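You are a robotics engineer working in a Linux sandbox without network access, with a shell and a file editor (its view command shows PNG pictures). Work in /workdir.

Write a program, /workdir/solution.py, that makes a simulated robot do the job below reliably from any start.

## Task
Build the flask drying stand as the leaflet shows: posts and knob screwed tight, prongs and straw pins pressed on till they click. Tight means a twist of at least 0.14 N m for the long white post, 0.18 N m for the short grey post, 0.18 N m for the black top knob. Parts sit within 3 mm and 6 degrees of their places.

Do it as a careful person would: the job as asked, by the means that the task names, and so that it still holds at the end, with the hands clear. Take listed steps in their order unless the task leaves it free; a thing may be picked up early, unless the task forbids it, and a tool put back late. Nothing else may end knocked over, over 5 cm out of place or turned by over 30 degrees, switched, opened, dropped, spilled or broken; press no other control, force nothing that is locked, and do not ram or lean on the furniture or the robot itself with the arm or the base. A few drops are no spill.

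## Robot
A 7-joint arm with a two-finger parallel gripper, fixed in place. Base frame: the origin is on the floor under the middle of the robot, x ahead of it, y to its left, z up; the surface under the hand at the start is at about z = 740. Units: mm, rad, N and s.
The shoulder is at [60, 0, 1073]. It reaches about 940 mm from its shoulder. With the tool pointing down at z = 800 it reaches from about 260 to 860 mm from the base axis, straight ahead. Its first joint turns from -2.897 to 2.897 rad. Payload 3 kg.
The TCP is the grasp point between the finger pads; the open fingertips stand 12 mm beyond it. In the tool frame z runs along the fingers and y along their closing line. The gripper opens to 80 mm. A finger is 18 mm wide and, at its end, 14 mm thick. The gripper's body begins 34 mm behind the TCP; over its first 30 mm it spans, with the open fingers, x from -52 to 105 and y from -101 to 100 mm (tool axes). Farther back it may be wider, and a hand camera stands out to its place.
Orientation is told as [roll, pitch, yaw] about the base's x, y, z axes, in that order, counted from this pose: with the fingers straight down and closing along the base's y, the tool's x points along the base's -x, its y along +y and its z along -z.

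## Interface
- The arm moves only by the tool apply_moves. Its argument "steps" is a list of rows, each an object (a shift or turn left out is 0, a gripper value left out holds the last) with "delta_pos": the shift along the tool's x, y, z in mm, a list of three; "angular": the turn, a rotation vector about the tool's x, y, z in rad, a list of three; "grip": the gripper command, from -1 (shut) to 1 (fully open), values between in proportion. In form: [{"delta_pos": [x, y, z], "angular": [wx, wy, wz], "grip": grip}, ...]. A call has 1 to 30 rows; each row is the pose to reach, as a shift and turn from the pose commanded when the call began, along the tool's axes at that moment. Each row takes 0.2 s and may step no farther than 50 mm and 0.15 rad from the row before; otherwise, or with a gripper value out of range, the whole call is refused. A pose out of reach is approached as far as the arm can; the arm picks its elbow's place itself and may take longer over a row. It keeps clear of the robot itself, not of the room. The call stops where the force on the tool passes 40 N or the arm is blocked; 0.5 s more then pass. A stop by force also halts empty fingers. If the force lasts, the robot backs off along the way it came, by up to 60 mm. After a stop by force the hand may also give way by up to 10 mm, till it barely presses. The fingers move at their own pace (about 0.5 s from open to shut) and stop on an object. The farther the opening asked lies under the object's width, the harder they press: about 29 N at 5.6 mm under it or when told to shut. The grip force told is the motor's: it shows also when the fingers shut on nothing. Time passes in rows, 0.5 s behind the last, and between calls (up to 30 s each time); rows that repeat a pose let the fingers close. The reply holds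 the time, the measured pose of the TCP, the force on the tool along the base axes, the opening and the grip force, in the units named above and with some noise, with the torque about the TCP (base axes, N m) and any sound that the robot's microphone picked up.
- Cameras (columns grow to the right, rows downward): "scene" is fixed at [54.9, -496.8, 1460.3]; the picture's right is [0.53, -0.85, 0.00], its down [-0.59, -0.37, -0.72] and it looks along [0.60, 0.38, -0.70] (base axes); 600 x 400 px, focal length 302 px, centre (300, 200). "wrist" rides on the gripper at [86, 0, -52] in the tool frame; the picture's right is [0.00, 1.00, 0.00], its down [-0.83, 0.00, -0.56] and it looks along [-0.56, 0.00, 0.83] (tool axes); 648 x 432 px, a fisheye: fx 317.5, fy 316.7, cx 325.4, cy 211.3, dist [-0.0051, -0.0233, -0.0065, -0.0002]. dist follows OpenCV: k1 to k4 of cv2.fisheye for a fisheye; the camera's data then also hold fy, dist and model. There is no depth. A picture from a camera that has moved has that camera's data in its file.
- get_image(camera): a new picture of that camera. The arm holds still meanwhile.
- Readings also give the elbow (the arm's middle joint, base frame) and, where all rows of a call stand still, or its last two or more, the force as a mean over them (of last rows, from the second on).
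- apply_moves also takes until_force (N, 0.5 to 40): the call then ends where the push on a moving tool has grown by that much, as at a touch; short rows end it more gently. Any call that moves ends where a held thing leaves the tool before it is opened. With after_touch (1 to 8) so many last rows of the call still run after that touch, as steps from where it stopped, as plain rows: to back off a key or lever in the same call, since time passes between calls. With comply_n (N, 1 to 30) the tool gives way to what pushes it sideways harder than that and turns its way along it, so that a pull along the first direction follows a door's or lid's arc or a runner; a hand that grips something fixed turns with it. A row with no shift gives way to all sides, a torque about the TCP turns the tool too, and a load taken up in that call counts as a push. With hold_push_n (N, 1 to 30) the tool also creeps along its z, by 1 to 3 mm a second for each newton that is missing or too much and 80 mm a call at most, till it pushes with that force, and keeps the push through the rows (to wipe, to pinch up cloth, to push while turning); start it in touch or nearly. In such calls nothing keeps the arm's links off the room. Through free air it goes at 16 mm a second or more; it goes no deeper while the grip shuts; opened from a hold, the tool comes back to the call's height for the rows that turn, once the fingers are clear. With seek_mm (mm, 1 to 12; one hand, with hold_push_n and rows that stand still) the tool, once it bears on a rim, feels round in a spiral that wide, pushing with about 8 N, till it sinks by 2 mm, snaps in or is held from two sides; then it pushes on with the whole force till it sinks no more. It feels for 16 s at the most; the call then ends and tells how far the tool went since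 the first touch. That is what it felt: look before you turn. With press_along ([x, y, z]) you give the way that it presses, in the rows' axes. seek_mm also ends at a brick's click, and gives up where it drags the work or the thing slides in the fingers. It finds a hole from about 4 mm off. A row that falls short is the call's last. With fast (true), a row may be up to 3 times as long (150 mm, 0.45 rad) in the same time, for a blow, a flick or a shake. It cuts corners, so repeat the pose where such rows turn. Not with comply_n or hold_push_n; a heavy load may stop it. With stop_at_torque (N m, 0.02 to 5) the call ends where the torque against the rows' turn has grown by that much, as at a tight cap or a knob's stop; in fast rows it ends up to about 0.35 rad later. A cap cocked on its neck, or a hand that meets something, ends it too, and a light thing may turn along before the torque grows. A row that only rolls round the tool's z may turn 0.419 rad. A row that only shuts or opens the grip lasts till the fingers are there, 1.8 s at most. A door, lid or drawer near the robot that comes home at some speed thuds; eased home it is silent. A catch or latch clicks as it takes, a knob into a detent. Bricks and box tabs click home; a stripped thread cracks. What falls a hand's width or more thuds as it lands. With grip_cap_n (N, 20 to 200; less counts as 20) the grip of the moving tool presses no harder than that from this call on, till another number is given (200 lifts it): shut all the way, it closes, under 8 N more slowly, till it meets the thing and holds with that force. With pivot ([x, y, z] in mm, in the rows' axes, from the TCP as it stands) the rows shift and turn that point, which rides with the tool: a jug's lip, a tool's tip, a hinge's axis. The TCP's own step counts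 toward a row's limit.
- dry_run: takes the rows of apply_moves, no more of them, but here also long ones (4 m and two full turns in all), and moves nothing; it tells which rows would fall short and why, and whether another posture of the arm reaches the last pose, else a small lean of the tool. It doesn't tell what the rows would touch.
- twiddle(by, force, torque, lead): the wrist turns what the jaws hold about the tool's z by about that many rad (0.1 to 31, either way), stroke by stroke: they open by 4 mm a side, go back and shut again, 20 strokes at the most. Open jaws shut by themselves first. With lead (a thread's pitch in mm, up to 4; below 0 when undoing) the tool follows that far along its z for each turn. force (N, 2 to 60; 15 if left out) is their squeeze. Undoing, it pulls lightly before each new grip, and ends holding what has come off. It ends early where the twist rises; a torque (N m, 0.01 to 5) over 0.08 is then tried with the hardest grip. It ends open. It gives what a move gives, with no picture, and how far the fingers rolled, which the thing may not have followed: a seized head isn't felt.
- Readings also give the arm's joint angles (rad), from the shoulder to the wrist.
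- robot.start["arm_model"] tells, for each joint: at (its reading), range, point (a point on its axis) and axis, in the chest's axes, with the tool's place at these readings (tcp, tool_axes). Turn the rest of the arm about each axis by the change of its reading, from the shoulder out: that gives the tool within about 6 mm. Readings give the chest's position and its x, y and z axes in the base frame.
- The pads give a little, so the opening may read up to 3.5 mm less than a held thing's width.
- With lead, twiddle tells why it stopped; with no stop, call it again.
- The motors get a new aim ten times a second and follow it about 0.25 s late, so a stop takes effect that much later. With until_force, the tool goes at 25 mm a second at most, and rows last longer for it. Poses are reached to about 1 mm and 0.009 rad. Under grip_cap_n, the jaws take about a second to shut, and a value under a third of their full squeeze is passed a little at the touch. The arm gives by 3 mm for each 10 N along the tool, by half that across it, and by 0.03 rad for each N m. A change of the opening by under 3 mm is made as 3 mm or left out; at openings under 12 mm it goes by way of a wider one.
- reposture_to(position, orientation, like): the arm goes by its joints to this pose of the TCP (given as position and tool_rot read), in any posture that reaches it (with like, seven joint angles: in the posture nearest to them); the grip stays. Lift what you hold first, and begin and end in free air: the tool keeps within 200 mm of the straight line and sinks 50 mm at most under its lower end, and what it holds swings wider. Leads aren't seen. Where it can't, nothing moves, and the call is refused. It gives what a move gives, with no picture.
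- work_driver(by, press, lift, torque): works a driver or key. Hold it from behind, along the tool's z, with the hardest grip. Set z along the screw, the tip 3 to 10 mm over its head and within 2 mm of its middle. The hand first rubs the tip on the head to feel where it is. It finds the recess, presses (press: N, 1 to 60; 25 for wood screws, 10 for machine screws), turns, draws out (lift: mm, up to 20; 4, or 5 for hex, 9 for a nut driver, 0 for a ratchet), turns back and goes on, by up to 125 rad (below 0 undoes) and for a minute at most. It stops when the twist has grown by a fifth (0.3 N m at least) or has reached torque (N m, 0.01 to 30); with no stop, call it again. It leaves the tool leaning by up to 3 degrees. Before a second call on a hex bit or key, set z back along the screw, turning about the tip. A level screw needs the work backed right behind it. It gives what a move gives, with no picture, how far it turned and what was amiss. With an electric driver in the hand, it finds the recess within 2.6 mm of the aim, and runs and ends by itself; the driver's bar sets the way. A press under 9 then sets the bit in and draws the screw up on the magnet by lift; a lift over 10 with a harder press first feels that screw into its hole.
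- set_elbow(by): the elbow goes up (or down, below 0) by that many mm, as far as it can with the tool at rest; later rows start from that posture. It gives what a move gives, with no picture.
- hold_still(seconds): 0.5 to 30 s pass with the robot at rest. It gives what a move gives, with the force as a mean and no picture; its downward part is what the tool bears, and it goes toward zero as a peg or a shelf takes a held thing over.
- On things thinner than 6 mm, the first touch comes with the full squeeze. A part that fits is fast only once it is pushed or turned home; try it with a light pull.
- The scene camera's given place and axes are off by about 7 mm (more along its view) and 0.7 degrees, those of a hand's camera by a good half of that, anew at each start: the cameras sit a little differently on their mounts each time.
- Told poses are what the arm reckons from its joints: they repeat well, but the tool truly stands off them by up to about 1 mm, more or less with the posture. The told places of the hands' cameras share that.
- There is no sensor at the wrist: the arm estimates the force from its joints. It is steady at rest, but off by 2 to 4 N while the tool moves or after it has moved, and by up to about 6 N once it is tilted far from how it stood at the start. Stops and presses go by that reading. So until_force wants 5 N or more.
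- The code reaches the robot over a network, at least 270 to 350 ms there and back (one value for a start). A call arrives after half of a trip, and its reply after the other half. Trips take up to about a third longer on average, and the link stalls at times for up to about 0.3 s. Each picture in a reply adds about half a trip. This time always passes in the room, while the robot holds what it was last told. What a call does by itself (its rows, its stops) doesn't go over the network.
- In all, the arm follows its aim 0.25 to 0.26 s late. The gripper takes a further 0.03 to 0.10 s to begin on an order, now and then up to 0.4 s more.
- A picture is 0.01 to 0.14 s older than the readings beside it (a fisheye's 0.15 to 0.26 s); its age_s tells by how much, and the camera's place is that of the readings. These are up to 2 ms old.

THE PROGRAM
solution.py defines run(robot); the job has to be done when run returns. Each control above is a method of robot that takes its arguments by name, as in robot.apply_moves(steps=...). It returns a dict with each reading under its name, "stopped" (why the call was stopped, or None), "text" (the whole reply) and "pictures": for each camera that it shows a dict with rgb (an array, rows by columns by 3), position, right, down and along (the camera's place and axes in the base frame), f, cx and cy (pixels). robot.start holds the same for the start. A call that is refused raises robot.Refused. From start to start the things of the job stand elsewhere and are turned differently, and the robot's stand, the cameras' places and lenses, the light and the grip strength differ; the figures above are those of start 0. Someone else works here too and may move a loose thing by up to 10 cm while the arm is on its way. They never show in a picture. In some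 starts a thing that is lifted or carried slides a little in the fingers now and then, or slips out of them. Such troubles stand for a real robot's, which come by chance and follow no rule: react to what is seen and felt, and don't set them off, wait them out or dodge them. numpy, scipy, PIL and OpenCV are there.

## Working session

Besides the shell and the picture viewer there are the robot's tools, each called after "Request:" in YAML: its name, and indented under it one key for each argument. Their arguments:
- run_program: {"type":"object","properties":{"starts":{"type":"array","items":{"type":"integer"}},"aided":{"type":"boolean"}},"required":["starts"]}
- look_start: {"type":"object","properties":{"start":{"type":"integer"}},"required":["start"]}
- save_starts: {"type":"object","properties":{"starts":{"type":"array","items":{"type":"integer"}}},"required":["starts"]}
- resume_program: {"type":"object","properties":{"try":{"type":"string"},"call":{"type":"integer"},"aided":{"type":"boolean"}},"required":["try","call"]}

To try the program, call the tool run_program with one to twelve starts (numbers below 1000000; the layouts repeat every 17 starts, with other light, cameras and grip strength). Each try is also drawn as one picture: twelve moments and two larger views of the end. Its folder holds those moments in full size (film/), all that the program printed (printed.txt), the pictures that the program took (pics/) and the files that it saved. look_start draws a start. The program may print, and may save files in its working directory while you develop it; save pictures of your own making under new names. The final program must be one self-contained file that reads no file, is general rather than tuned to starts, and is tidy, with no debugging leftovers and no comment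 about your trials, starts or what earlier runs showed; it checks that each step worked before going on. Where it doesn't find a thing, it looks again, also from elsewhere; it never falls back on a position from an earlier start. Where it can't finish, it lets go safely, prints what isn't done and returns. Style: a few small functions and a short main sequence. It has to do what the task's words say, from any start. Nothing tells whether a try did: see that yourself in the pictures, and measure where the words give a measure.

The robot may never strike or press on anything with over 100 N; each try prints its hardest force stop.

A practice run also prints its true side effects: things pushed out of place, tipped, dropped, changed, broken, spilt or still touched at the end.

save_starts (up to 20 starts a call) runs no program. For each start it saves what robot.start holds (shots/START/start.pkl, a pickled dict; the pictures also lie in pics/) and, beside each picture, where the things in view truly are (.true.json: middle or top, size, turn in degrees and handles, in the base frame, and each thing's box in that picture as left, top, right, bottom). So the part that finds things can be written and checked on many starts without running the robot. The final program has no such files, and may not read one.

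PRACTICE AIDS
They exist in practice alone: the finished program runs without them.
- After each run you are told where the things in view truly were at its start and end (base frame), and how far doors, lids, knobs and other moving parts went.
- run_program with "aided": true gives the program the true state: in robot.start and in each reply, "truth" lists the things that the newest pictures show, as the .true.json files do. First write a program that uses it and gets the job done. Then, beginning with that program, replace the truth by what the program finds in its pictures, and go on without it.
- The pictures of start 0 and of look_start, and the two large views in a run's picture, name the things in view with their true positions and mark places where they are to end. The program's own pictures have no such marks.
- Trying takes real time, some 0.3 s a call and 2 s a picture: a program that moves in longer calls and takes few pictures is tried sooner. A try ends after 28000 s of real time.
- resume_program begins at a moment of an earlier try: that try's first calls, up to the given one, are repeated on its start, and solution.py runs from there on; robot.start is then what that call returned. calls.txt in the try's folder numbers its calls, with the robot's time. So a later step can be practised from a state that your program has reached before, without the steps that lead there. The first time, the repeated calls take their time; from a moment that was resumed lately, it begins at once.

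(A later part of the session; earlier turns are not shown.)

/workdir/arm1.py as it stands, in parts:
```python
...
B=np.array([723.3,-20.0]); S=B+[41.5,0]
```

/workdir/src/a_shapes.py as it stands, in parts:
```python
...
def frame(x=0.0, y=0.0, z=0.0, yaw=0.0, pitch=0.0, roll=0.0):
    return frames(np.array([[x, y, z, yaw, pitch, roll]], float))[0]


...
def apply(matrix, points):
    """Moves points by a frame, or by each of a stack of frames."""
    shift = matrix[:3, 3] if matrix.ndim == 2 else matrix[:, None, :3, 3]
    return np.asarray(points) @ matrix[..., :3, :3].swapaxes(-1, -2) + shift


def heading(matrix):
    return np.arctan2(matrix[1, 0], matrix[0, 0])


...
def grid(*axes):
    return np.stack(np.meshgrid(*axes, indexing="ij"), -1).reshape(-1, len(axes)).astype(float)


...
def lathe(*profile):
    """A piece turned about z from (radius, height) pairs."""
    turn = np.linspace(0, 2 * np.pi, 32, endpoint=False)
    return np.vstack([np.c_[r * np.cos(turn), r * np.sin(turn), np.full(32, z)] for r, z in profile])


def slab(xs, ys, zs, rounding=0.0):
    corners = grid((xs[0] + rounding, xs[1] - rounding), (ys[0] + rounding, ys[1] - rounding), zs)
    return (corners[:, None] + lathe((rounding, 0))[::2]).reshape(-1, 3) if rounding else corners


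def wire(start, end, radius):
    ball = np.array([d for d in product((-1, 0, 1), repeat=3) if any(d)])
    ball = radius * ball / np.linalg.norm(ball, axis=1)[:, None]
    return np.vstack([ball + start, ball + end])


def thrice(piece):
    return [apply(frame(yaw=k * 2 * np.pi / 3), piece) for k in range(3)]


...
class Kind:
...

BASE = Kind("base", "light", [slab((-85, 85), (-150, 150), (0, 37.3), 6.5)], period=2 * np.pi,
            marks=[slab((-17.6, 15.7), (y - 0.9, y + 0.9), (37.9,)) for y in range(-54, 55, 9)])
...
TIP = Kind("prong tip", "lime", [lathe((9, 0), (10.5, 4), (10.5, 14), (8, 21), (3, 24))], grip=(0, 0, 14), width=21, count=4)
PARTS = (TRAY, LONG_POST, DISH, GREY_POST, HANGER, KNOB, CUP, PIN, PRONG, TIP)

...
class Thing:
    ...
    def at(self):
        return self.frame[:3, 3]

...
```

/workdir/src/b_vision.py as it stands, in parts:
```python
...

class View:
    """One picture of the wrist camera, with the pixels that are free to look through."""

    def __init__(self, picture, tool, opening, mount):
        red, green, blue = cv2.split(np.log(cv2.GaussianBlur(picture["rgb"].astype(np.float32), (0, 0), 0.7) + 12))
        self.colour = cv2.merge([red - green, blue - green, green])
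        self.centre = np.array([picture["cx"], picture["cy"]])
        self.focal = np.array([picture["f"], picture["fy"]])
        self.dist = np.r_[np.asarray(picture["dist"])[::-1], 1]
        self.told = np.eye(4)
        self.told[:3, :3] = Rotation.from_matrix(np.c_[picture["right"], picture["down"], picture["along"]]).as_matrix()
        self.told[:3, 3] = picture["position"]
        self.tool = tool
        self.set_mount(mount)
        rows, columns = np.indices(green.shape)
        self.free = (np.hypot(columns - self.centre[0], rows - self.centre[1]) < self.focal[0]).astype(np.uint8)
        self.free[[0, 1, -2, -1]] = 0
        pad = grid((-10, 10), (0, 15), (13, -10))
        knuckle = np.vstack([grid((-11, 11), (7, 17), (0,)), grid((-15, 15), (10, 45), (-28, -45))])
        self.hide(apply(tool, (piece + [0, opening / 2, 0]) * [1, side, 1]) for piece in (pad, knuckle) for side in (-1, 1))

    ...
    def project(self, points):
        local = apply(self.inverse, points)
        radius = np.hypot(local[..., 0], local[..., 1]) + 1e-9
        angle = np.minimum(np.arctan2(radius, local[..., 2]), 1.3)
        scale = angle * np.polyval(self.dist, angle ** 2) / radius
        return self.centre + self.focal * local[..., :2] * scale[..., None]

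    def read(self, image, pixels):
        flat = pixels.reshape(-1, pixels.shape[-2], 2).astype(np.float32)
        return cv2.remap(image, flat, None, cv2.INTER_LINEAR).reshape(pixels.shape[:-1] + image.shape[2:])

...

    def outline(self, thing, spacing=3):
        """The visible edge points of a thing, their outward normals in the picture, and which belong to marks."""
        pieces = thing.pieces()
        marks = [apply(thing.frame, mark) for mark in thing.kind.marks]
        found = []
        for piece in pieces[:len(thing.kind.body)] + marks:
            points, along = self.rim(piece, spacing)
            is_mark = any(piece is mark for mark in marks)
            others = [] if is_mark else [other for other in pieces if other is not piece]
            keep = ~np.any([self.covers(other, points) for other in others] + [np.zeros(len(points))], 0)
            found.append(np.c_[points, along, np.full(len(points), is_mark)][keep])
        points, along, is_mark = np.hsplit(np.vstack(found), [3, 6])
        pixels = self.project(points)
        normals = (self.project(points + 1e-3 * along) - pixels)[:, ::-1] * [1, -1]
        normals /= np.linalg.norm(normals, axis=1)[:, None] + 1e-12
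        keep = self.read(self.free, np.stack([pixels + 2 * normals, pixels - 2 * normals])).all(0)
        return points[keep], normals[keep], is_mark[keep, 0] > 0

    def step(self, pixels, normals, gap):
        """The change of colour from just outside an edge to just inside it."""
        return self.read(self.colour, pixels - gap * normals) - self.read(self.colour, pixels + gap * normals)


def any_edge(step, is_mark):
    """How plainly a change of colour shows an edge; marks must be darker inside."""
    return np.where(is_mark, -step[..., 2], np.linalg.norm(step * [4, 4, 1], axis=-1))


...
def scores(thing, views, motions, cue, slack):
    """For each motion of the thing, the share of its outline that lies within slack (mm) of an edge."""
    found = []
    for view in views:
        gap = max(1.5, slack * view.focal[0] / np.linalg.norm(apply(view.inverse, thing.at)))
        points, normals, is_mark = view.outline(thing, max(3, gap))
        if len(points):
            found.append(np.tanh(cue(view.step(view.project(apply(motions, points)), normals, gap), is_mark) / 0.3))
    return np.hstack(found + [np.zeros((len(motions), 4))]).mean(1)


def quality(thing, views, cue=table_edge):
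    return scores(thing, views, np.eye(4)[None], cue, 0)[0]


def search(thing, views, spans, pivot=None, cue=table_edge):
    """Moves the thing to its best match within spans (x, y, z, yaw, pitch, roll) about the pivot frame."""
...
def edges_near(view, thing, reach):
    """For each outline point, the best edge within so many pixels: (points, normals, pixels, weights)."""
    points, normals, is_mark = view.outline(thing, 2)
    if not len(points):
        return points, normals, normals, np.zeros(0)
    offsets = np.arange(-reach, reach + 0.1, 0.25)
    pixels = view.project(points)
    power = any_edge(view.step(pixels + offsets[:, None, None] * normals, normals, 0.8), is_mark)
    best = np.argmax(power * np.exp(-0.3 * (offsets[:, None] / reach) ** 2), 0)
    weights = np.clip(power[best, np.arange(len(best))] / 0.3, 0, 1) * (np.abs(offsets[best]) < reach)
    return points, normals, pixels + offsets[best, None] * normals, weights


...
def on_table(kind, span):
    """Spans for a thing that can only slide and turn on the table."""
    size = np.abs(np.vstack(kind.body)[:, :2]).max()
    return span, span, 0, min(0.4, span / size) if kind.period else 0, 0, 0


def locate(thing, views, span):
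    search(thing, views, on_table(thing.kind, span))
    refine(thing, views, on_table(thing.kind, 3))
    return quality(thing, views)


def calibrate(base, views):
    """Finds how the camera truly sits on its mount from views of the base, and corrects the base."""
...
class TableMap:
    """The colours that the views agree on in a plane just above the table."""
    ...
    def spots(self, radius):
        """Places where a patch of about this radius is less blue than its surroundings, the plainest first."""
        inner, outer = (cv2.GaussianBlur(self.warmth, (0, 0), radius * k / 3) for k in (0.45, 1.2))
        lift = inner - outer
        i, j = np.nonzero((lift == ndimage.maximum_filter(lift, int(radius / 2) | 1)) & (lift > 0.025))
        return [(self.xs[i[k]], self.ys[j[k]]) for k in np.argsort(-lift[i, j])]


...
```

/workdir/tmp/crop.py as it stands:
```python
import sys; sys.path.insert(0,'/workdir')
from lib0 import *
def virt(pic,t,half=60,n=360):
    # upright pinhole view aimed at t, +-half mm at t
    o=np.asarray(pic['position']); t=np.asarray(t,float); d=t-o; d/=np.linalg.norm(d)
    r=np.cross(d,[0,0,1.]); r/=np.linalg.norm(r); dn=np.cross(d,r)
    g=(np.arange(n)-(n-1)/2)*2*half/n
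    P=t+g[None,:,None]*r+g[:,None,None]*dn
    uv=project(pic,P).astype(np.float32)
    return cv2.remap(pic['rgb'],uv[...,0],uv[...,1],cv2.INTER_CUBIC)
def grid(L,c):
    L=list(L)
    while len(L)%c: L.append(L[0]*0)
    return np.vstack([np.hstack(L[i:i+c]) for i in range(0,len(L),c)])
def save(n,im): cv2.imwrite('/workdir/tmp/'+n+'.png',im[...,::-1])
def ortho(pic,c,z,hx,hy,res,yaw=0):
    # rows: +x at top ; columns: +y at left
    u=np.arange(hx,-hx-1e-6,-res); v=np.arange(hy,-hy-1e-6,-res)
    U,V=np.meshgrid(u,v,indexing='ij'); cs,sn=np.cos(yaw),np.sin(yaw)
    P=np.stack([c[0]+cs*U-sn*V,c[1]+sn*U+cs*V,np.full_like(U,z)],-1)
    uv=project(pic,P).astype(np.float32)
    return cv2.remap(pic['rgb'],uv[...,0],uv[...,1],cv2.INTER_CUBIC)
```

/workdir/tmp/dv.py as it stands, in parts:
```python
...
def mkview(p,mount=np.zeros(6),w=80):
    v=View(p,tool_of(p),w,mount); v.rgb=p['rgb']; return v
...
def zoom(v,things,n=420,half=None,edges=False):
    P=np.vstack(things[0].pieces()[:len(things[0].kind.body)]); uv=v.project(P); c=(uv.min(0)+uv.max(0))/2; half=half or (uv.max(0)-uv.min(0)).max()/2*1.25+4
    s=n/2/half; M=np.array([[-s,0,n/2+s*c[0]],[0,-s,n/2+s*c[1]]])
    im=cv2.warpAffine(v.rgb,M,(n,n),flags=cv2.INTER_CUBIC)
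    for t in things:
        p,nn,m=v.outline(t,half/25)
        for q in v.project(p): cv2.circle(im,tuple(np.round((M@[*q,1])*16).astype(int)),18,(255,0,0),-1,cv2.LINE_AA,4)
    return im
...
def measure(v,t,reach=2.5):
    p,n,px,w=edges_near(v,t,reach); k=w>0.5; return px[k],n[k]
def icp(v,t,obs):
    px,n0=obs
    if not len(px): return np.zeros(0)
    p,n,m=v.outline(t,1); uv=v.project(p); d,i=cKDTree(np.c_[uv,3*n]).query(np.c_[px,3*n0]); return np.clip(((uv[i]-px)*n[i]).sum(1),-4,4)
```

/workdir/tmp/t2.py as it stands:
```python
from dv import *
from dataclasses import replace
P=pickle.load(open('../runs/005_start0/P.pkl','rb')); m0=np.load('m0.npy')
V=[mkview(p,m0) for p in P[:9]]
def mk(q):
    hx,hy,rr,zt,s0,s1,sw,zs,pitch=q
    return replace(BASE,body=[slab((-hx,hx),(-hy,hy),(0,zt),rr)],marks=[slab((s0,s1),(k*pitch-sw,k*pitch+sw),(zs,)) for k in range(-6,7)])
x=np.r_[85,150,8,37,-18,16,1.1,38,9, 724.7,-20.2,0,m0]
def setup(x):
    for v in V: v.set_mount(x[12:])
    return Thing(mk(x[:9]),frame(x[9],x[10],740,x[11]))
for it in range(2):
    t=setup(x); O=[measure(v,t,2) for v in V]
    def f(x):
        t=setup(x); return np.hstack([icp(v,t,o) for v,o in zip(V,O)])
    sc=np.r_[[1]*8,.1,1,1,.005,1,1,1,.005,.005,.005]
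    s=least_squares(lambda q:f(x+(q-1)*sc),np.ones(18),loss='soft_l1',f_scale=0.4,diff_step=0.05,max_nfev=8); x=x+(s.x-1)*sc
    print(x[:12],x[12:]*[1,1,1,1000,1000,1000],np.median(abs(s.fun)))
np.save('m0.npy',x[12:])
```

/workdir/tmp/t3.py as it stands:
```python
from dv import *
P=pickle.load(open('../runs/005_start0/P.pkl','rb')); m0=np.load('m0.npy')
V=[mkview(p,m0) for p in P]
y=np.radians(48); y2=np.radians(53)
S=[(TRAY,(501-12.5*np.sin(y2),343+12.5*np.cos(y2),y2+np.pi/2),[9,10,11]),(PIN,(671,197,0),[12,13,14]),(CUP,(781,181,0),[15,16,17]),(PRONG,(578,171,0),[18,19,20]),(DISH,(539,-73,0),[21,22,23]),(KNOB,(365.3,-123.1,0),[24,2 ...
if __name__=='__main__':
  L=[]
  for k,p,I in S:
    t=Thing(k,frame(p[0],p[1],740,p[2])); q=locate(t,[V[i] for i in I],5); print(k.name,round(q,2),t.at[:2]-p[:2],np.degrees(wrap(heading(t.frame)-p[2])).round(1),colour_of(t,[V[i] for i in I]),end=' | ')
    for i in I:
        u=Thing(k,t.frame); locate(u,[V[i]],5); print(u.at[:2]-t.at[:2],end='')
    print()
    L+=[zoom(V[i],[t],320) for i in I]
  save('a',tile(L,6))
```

View /workdir/tmp/a.png

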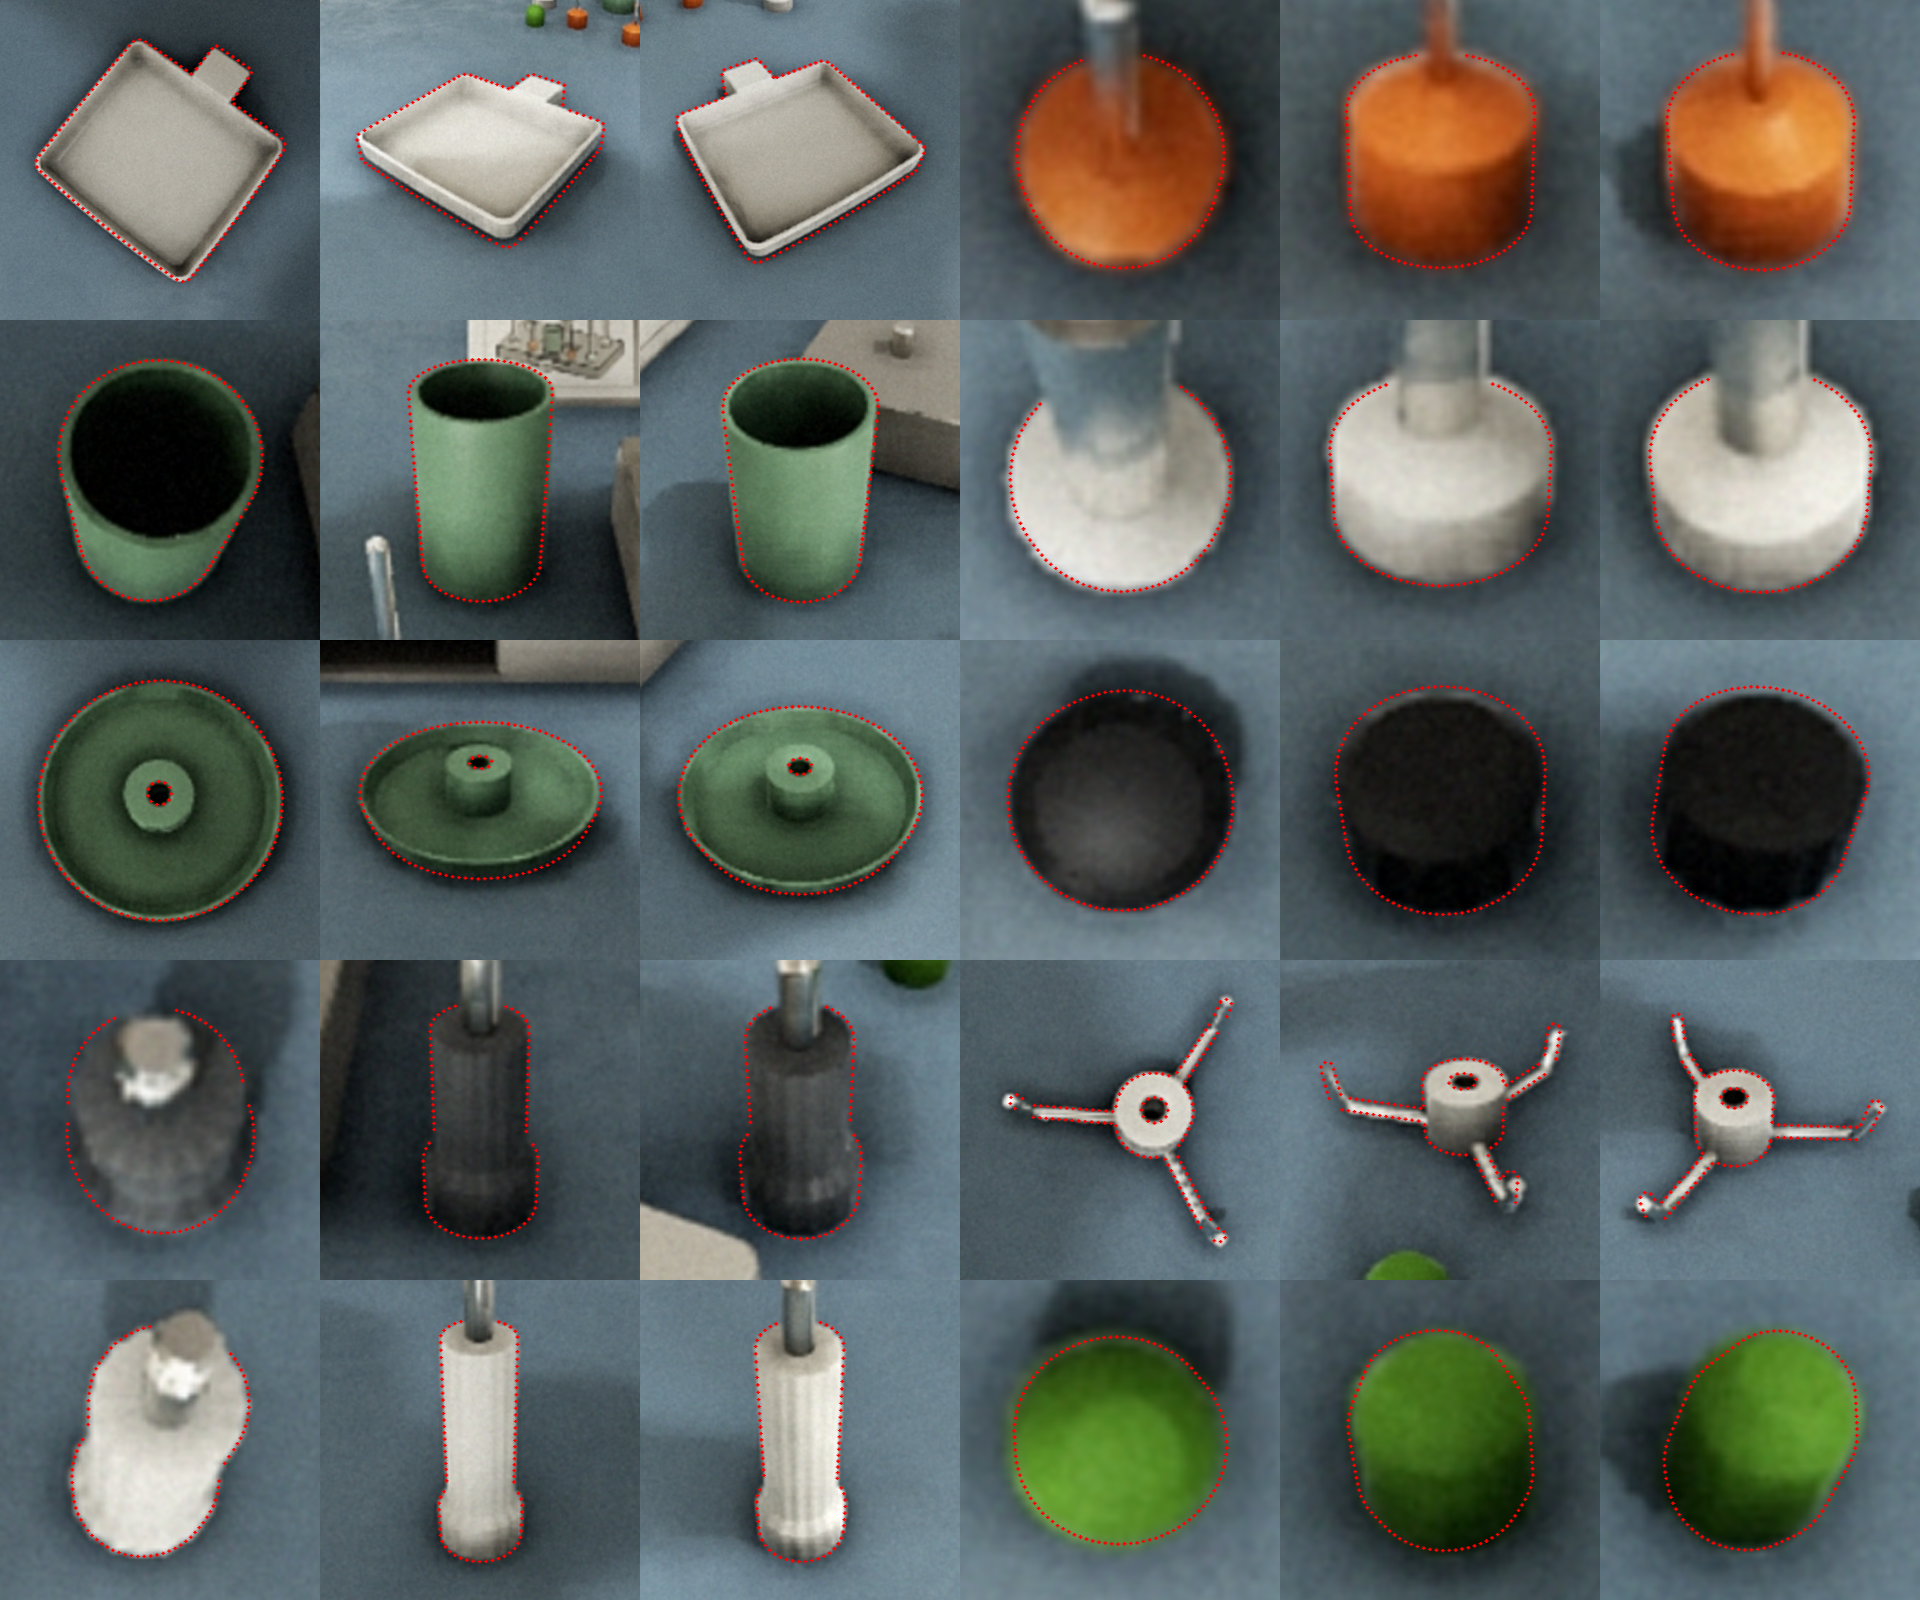

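```bash
cd /workdir/tmp; cat > t4.py <<'E'
from t3 import *
from dataclasses import replace
def R(k,body): return replace(k,body=body)
MK={
 TRAY:([55,61,6,19,53,59,2,-80,15,20,1],lambda q:[np.vstack([slab((-q[0],q[0]),(-q[1],q[1]),(q[3],),q[2]),slab((-q[4],q[4]),(-q[5],q[5]),(q[6],),q[2])]),slab((q[7],-54),(-q[8],q[8]),(q[10],q[9]),1)]),
 PIN:([11.5,11.5,16,20],lambda q:[lathe((q[0],0),(q[1],q[2]),(3,q[3]))]),
 CUP:([22.5,23,72],lambda q:[lathe((q[0],0),(q[1],q[2]))]),
 PRONG:([15,15,12,18],lambda q:[lathe((q[0],0),(q[1],q[2]),(7,q[3]))]),
 DISH:([45,48,10],lambda q:[lathe((q[0],0),(q[1],q[2])),lathe((13,0),(13,20))]),
 KNOB:([15.5,15.5,18,12,22],lambda q:[lathe((q[0],0),(q[1],q[2]),(q[3],q[4]))]),
 GREY_POST:([13.7,12,17,10.8,52],lambda q:[lathe((q[0],0),(q[0],q[1]),(q[3],q[2])),lathe((q[3],14),(q[3],q[4]))]),
 LONG_POST:([13.7,12,17,10.8,78],lambda q:[lathe((q[0],0),(q[0],q[1]),(q[3],q[2])),lathe((q[3],14),(q[3],q[4]))]),
 HANGER:([13,20,4,42,5,48,18,2.2],lambda q:[lathe((q[0],0),(q[0],q[1]))]+thrice(wire((-13,0,q[2]),(-q[3],0,q[4]),q[7]))+thrice(wire((-q[3],0,q[4]),(-q[5],0,q[6]),q[7]))),
 TIP:([9,10.5,5,16,8,21.5,24],lambda q:[lathe((q[0],0),(q[1],q[2]),(q[1],q[3]),(q[4],q[5]),(3,q[6]))])}
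ALL={PIN:[(671,197),(718,249)],PRONG:[(578,171),(787,279),(539,-266),(487,-398)],TIP:[(721,297),(649,-299),(548,51)]}
L=[]
for k,p,I in S:
    q0,mk=MK[k]; n=len(q0); inst=[]
    for xy in ALL.get(k,[p[:2]]):
        t=Thing(R(k,mk(q0)),frame(*xy,740,p[2])); W=[v for v in V if np.linalg.norm(apply(v.inverse,t.at))<290 and len(v.outline(t)[0])>20 and quality(t,[v])>0.45]
        locate(t,W,4); inst.append((t,W))
    x=np.r_[q0,np.zeros(3*len(inst))]; sc=np.r_[np.ones(n),[1,1,0.01*(k.period>0)]*len(inst)]
    def things(x):
        kk=R(k,mk(x[:n])); return [Thing(kk,t.frame@frame(x[n+3*i],x[n+3*i+1],0,x[n+3*i+2])) for i,(t,W) in enumerate(inst)]
    for it in range(2):
        O=[[measure(v,t,3-it) for v in W] for t,(_,W) in zip(things(x),inst)]
        def f(q):
            y=x+(q-1)*sc; return np.r_[np.hstack([icp(v,t,o) for t,(_,W),oo in zip(things(y),inst,O) for v,o in zip(W,oo)]),0.5*(y[:n]-q0)]
        s=least_squares(f,np.ones(len(x)),loss='soft_l1',f_scale=0.4,diff_step=0.08,max_nfev=6); x=x+(s.x-1)*sc
    print(k.name,[len(W) for _,W in inst],x[:n],np.median(abs(s.fun)).round(2),things(x)[0].at[:2]-p[:2],flush=True)
    L+=[zoom(V[i],[things(x)[1 if k is TIP else 0]],320) for i in I]
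save('a',tile(L,6))
E
time python3 t4.py
```

```text
drip tray [5] [ 55.81  61.62   9.14  17.02  53.61  59.78   3.19 -80.47  15.21  18.62   1.46] 0.19 [-0.96 -0.37]
straw pin [8, 6] [10.64 12.28 14.64 20.  ] 0.33 [-1.46 -0.19]
brush cup [4] [23.28 23.43 70.56] 0.3 [-0.23 -0.33]
flask prong [7, 4, 6, 4] [14.98 15.52 12.81 18.  ] 0.24 [-0.36 -0.69]
lid dish [9] [44.27 48.51  8.64] 0.29 [-0.55 -0.8 ]
top knob [2] [14.82 15.7  15.74 11.25 21.67] 0.24 [-1.53  0.03]
short grey post [7] [13.82 13.29 17.13 10.75 51.  ] 0.29 [-0.23 -0.72]
seal hanger [5] [13.27 20.18  2.87 41.21  3.03 48.51 16.45  2.3 ] 0.33 [-0.36 -0.2 ]
long white post [6] [14.2  13.98 17.62 11.32 77.36] 0.21 [-0.14 -0.72]
prong tip [5, 8, 6] [ 8.92 10.35 11.41 15.78  6.74 21.54 24.  ] 0.26 [ 70.78 595.24]
real	0m16.989s
user	0m19.881s
sys	0m0.575s
```

View /workdir/tmp/a.png

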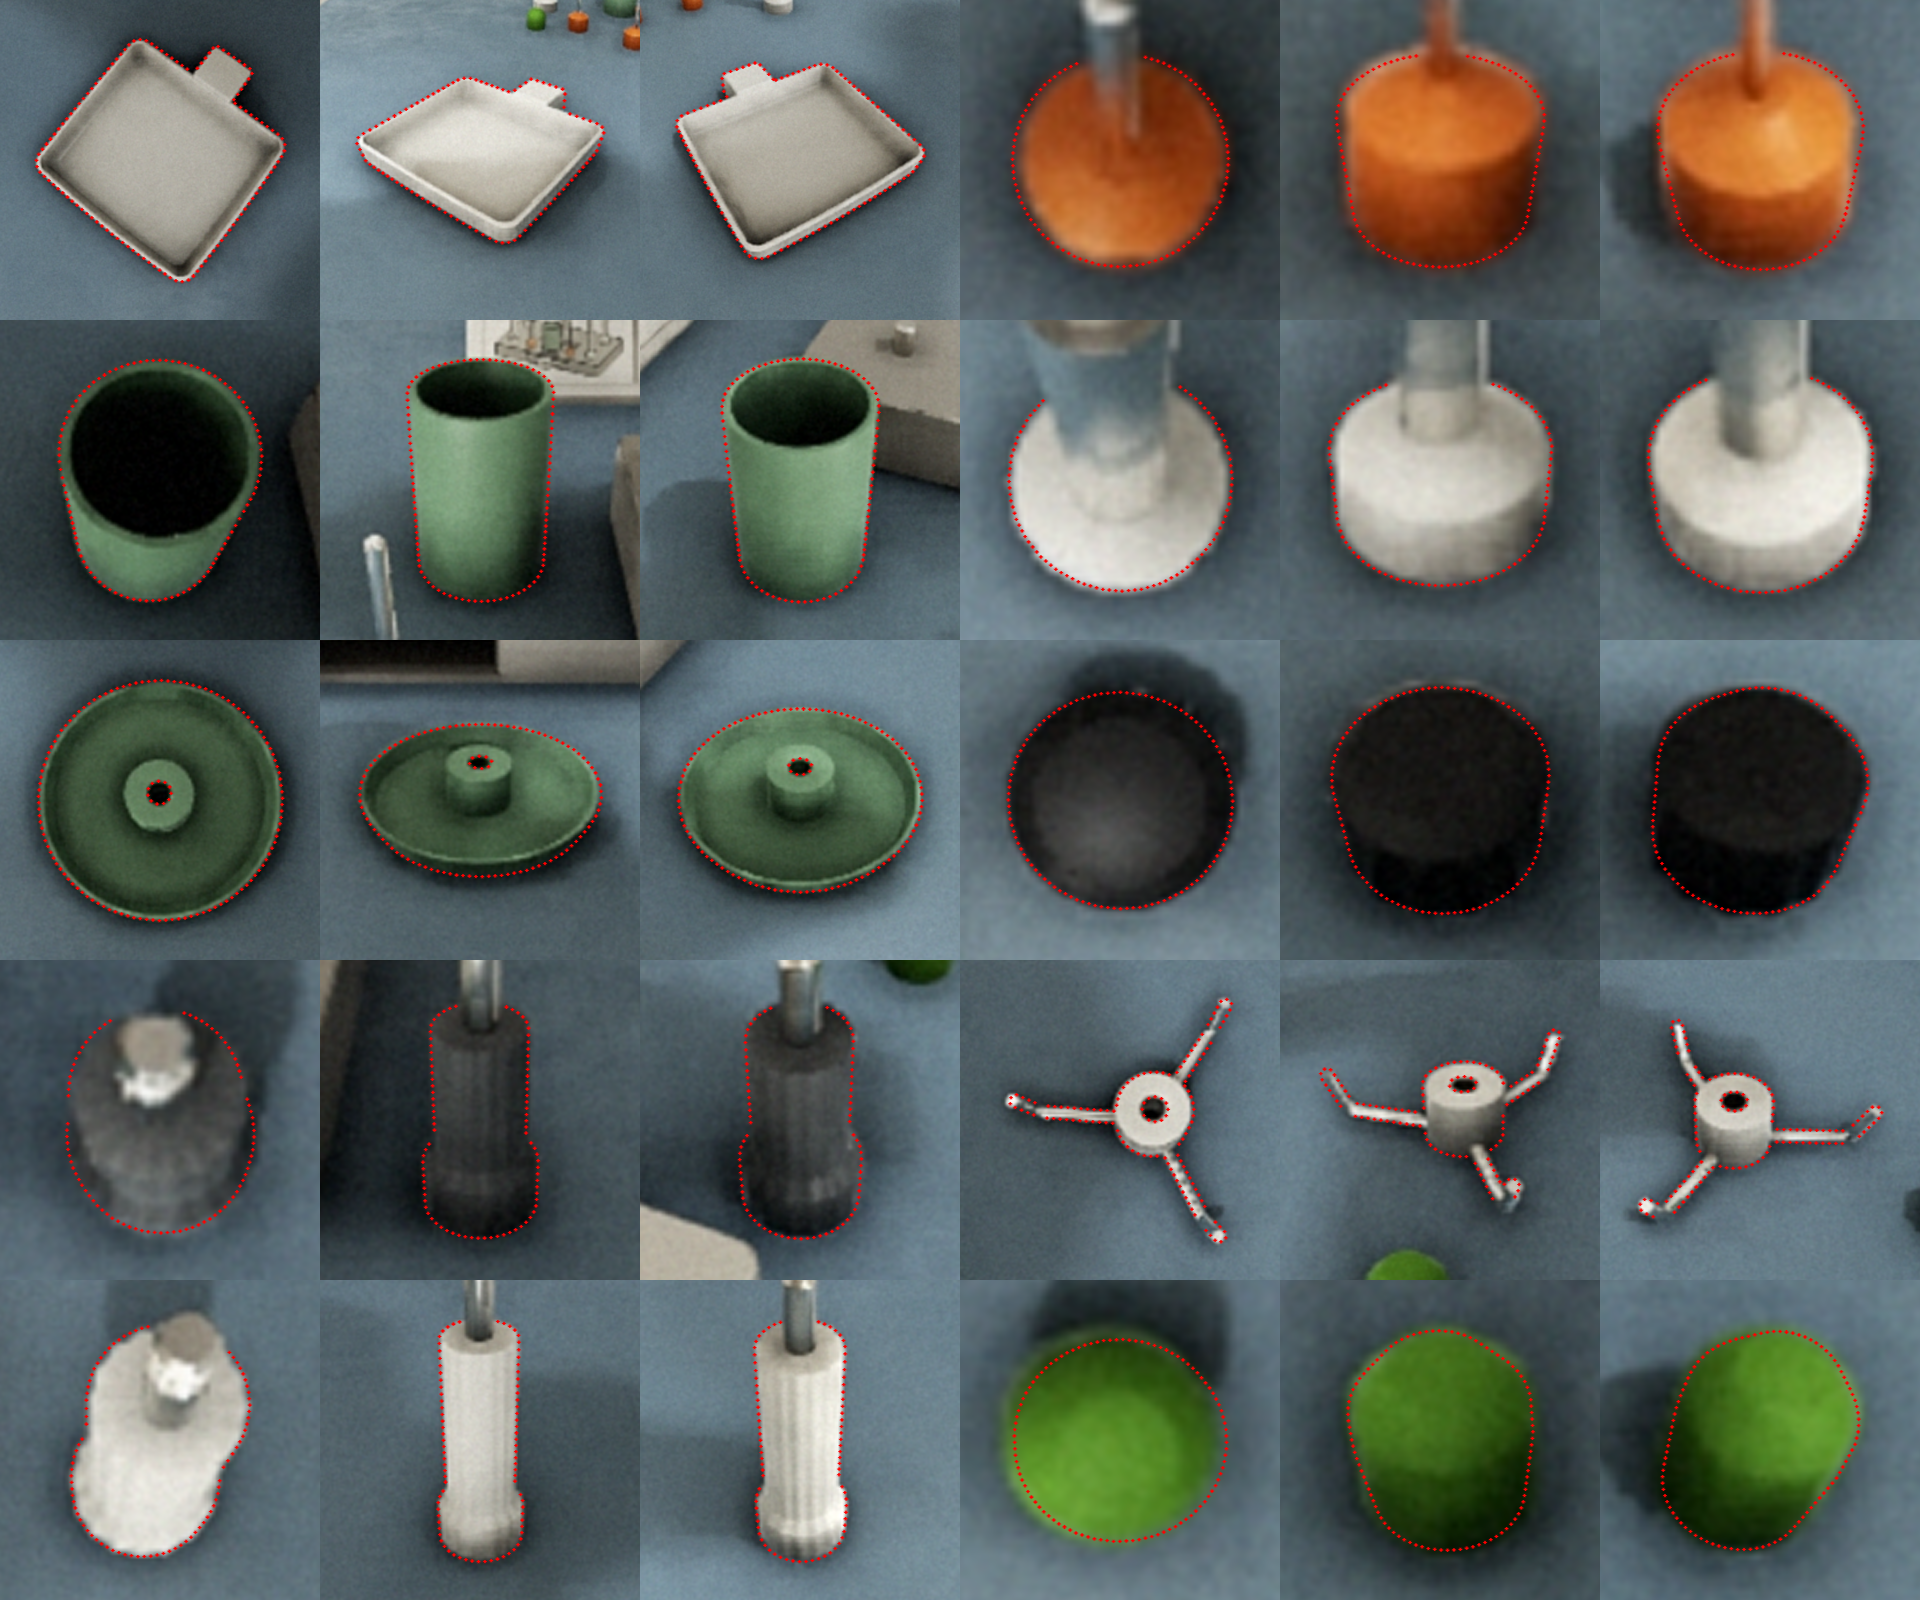

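```bash
cd /workdir/tmp; python3 - <<'E'
s=open('../src/b_vision.py').read()
s=s.replace('''        red, green, blue = cv2.split(np.log(cv2.GaussianBlur(picture["rgb"].astype(np.float32), (0, 0), 0.7) + 12))
        self.colour = cv2.merge([red - green, blue - green, green])
''','''        self.light = cv2.GaussianBlur(picture["rgb"].astype(np.float32), (0, 0), 0.7) + 12
        self.colour = np.log(self.light) @ OPPONENTS
''').replace('np.indices(green.shape)','np.indices(self.light.shape[:2])')
s=s.replace('''class View:''','''OPPONENTS = np.array([[1, 0, 0], [-1, -1, 1], [0, 1, 0]], np.float32)    # red - green, blue - green, green


class View:''')
s=s.replace('''    offsets = np.arange(-reach, reach + 0.1, 0.25)
    pixels = view.project(points)
    power = any_edge(view.step(pixels + offsets[:, None, None] * normals, normals, 0.8), is_mark)
''','''    offsets = np.arange(-reach - 0.75, reach + 0.8, 0.25)
    pixels = view.project(points)
    across = view.read(view.light, pixels + offsets[:, None, None] * normals)
    power = any_edge((across[:-6] - across[6:]) / (across.mean(0) + 1) @ OPPONENTS, is_mark)
    offsets = offsets[3:-3]
''')
open('../src/b_vision.py','w').write(s)
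E
python3 t2.py; python3 t4.py
```

```text
[ 84.64 149.28   6.47  37.19 -17.75  15.94   1.08  37.81   8.98 724.34 -20.26   0.  ] [-2.99 -2.14  6.38 -1.4   2.88  0.87] 0.18146042104908502
[ 84.62 149.23   6.19  37.22 -17.72  15.95   1.08  37.79   8.98 724.26 -20.25   0.  ] [-2.99 -2.14  6.36 -1.31  2.82  0.87] 0.22403885239441312
drip tray [5] [ 55.26  61.02   8.49  17.09  53.25  59.53   3.67 -80.28  14.7   18.51   1.1 ] 0.16 [-1.01 -0.36]
straw pin [8, 6] [10.72 11.4  15.22 20.  ] 0.23 [-1.27 -0.4 ]
brush cup [4] [22.91 23.06 71.05] 0.24 [-0.24 -0.27]
flask prong [7, 4, 6, 4] [14.76 15.11 12.75 18.  ] 0.24 [-0.18 -0.7 ]
lid dish [9] [43.25 48.17  9.21] 0.23 [-0.64 -0.67]
top knob [2] [15.08 16.02 15.74 11.86 21.2 ] 0.23 [-1.36 -0.  ]
short grey post [7] [13.96 12.51 17.73 10.88 51.08] 0.27 [-0.13 -0.8 ]
seal hanger [5] [12.94 19.85  2.92 40.48  3.07 48.47 16.59  1.78] 0.32 [-0.39 -0.26]
long white post [6] [13.85 13.73 17.37 11.02 77.23] 0.28 [-0.13 -0.74]
prong tip [5, 8, 6] [ 9.56 10.17  6.01 16.17  6.58 21.83 24.  ] 0.21 [ 71.15 594.8 ]
```

```bash
cd /workdir/tmp; python3 - <<'E'
import re
s=open('../src/a_shapes.py').read()
a=s.index('BASE = Kind'); b=s.index('PARTS = (')
s=s[:a]+'''def post(shoulder):
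    return dict(body=[lathe((14, 0), (14, 13), (11, 17.5)), lathe((11, 14), (11, shoulder - 0.5))],
                chrome=[lathe((4, shoulder), (4, shoulder + 32))], grip=(0, 0, shoulder + 1), width=22)


BASE = Kind("base", "light", [slab((-84.7, 84.7), (-149.4, 149.4), (0, 37.2), 6.3)], period=2 * np.pi,
            marks=[slab((-17.8, 16), (y - 1.05, y + 1.05), (37.9,)) for y in range(-54, 55, 9)])
LEAFLET = Kind("leaflet", "light", [np.vstack([grid((0, 130), (-195, 195), (0,)), grid((130,), (-195, 195), (280,))])],
               period=2 * np.pi)
TRAY = Kind("drip tray", "light",
            [np.vstack([slab((-55.2, 55.2), (-61, 61), (17,), 8.5), slab((-53.3, 53.3), (-59.5, 59.5), (3,), 8.5)]),
             slab((-80.2, -54), (-15, 15), (1, 19), 1)], period=2 * np.pi, grip=(-68, 0, 17), width=30)
LONG_POST = Kind("long white post", "light", **post(78))
GREY_POST = Kind("short grey post", "dark", **post(52))
DISH = Kind("lid dish", "green", [lathe((43.3, 0), (48.1, 9.3)), lathe((13, 0), (13, 20))], marks=[lathe((4.4, 20))],
            grip=(0, 0, 17), width=26)
HANGER = Kind("seal hanger", "light", [lathe((13, 0), (13, 20))] + thrice(wire((-13, 0, 3), (-40.5, 0, 3), 1.8))
              + thrice(wire((-40.5, 0, 3), (-48.5, 0, 16.6), 1.8)), marks=[lathe((4.4, 20))], period=2 * np.pi / 3,
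              grip=(0, 0, 20.5), width=26)
KNOB = Kind("top knob", "dark", [lathe((15.2, 0), (16, 16), (12, 21.5))], grip=(0, 0, 15), width=32)
CUP = Kind("brush cup", "green", [lathe((23, 0), (23, 71.5))], grip=(0, 0, 60), width=46)
PIN = Kind("straw pin", "orange", [lathe((11, 0), (11.4, 15.3), (3, 20))], [lathe((2, 20), (2, 100))],
           grip=(0, 0, 85), width=4, count=2)
PRONG = Kind("flask prong", "light", [lathe((14.8, 0), (15, 12.7), (7, 18))],
             [lathe((6, 18), (6, 127)), lathe((4, 127), (4, 139))], grip=(0, 0, 118), width=12, count=4)
TIP = Kind("prong tip", "lime", [lathe((9.6, 0), (10.3, 6), (10.3, 16), (6.6, 21.8), (3, 24))],
           grip=(0, 0, 14), width=21, count=4)
'''+s[b:]
open('../src/a_shapes.py','w').write(s)
s=open('../src/b_vision.py').read()
s=s.replace('''        inner, outer = (cv2.GaussianBlur(self.warmth, (0, 0), radius * k / 3) for k in (0.45, 1.2))
        lift = inner - outer
''','''        inner, smooth = (cv2.GaussianBlur(self.warmth, (0, 0), radius * k / 3) for k in (0.45, 0.2))
        ring = lathe(((1.3 * radius + 9) / 3, 0))[::3, :2].round()
        lift = inner - np.median([ndimage.shift(smooth, way, order=0, mode="nearest") for way in ring], 0)
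''')
s=s.replace('''        points, normals, is_mark = view.outline(thing, max(3, gap))
''','''        points, normals, is_mark = view.outline(thing, max(3, gap), marks=slack < 1.5)
''').replace('def outline(self, thing, spacing=3):','def outline(self, thing, spacing=3, marks=True):').replace('''        marks = [apply(thing.frame, mark) for mark in thing.kind.marks]''','''        marks = [apply(thing.frame, mark) for mark in thing.kind.marks if marks]''')
open('../src/b_vision.py','w').write(s)
E
cat > t1.py <<'E'
from dv import *
import time
for s in range(1,13):
    P=pickle.load(open(f'../runs/011_start{s}/P.pkl','rb')); V=[mkview(p) for p in P]; t=time.time()
    sp=TableMap(V,38).spots(140); C=[Thing(BASE,frame(*p,740)) for p in sp][:3]
    for c in C: search(c,V[:6],on_table(BASE,60))
    q=[quality(c,V[:6]) for c in C]; B=C[np.argmax(q)]
    m=calibrate(B,V[6:]+V[4:5]); print(s,sp[0],np.round(q,2),m*[1,1,1,1000,1000,1000],B.at,np.degrees(heading(B.frame)).round(2),round(time.time()-t,1),round(quality(B,V[6:]),2)); np.save(f'm{s}.npy',np.r_[m,B.at[:2],heading(B.frame)])
E
python3 t1.py | sed 's/np.float64//g'
```

```text
1 ((708.0), (31.0)) [0.56 0.25 0.11] [-1.63  1.51 -0.54  9.15  5.9   5.39] [724.6   80.68 740.  ] 0.26 1.7 0.97
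2 ((717.0), (25.0)) [0.5  0.26 0.06] [-1.55 -4.86  1.92 -8.37  0.82  1.74] [723.83  80.63 740.  ] 0.11 1.5 0.93
3 ((720.0), (-20.0)) [0.6  0.19 0.08] [-2.5  -1.11 -3.29 -0.3  -0.69 -0.22] [725.13 -19.05 740.  ] -0.1 2.0 0.95
4 ((759.0), (-95.0)) [0.54 0.08 0.08] [ 3.17  4.05  4.47  6.95 -1.87  6.79] [725.06 -20.03 740.  ] -0.29 2.4 0.89
5 ((717.0), (-101.0)) [0.69 0.1  0.26] [-3.53  0.94  3.45  2.18 -5.1  -5.85] [ 725.27 -119.79  740.  ] -0.17 2.3 0.95
6 ((765.0), (-65.0)) [0.55 0.15 0.08] [-4.47  4.1  -1.32  6.51 -7.15 -0.24] [774.95 -70.74 740.  ] -0.27 2.7 0.9
7 ((762.0), (-134.0)) [0.65 0.08 0.09] [ 0.09  1.41  3.41  2.77 -0.41  1.15] [ 724.63 -120.43  740.  ] 0.09 2.4 0.96
8 ((732.0), (73.0)) [0.47 0.08 0.11] [ 0.69 -0.03 -1.41 -7.07 -5.85  7.12] [724.56  79.54 740.  ] -0.05 2.2 0.77
9 ((708.0), (-164.0)) [0.66 0.22 0.08] [-0.24  2.37  4.01 10.   -3.12  0.03] [ 725.15 -119.82  740.  ] -0.73 1.6 0.9
10 ((789.0), (-293.0)) [0.49 0.1  0.08] [ 0.25 -1.69 -6.47  0.45  3.06 -0.49] [ 773.88 -219.49  740.  ] 0.07 2.0 0.73
11 ((735.0), (-14.0)) [0.47 0.26 0.2 ] [-2.9  -1.44  5.97  2.9  -1.93 10.83] [726.26 -18.7  740.  ] -0.1 2.7 0.96
12 ((729.0), (73.0)) [0.58 0.12 0.26] [-3.7   2.73 -2.23  4.22  1.06 -4.75] [724.42  80.59 740.  ] 0.23 2.6 0.95
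```

```bash
cd /workdir/tmp; cat >> dv.py <<'E'
def survey_of(s):
    m=np.load(f'/workdir/tmp/m{s}.npy'); P=pickle.load(open(f'/workdir/runs/011_start{s}/P.pkl','rb'))
    return [mkview(p,m[:6]) for p in P],Thing(BASE,frame(m[6],m[7],740,m[8]))
E
cat > t5.py <<'E'
from dv import *
L=[]
for s in (1,4,6,10):
    V,B=survey_of(s); M=TableMap(V,0); im=np.clip(60+M.warmth*450,0,255).astype(np.uint8)[::-1,::-1]; im=cv2.cvtColor(cv2.resize(im,None,fx=2,fy=2),cv2.COLOR_GRAY2RGB)
    for x in range(300,1040,100): r=int((M.xs[-1]-x)/1.5); cv2.line(im,(0,r),(20,r),(255,0,0)); cv2.putText(im,str(x),(22,r+4),0,0.4,(255,0,0))
    for y in range(-700,740,100): c=int((M.ys[-1]-y)/1.5); cv2.line(im,(c,0),(c,20),(255,0,0)); cv2.putText(im,str(y),(c-10,32),0,0.4,(255,0,0))
    L.append(im)
save('a',tile(L,2))
V,B=survey_of(1); save('b',tile([V[i].rgb[::-1,::-1] for i in (3,5,7,8)]+[v.rgb[::-1,::-1] for v in survey_of(10)[0][3:6:2]],3))
E
python3 t5.py
```

```text
(no output)
```

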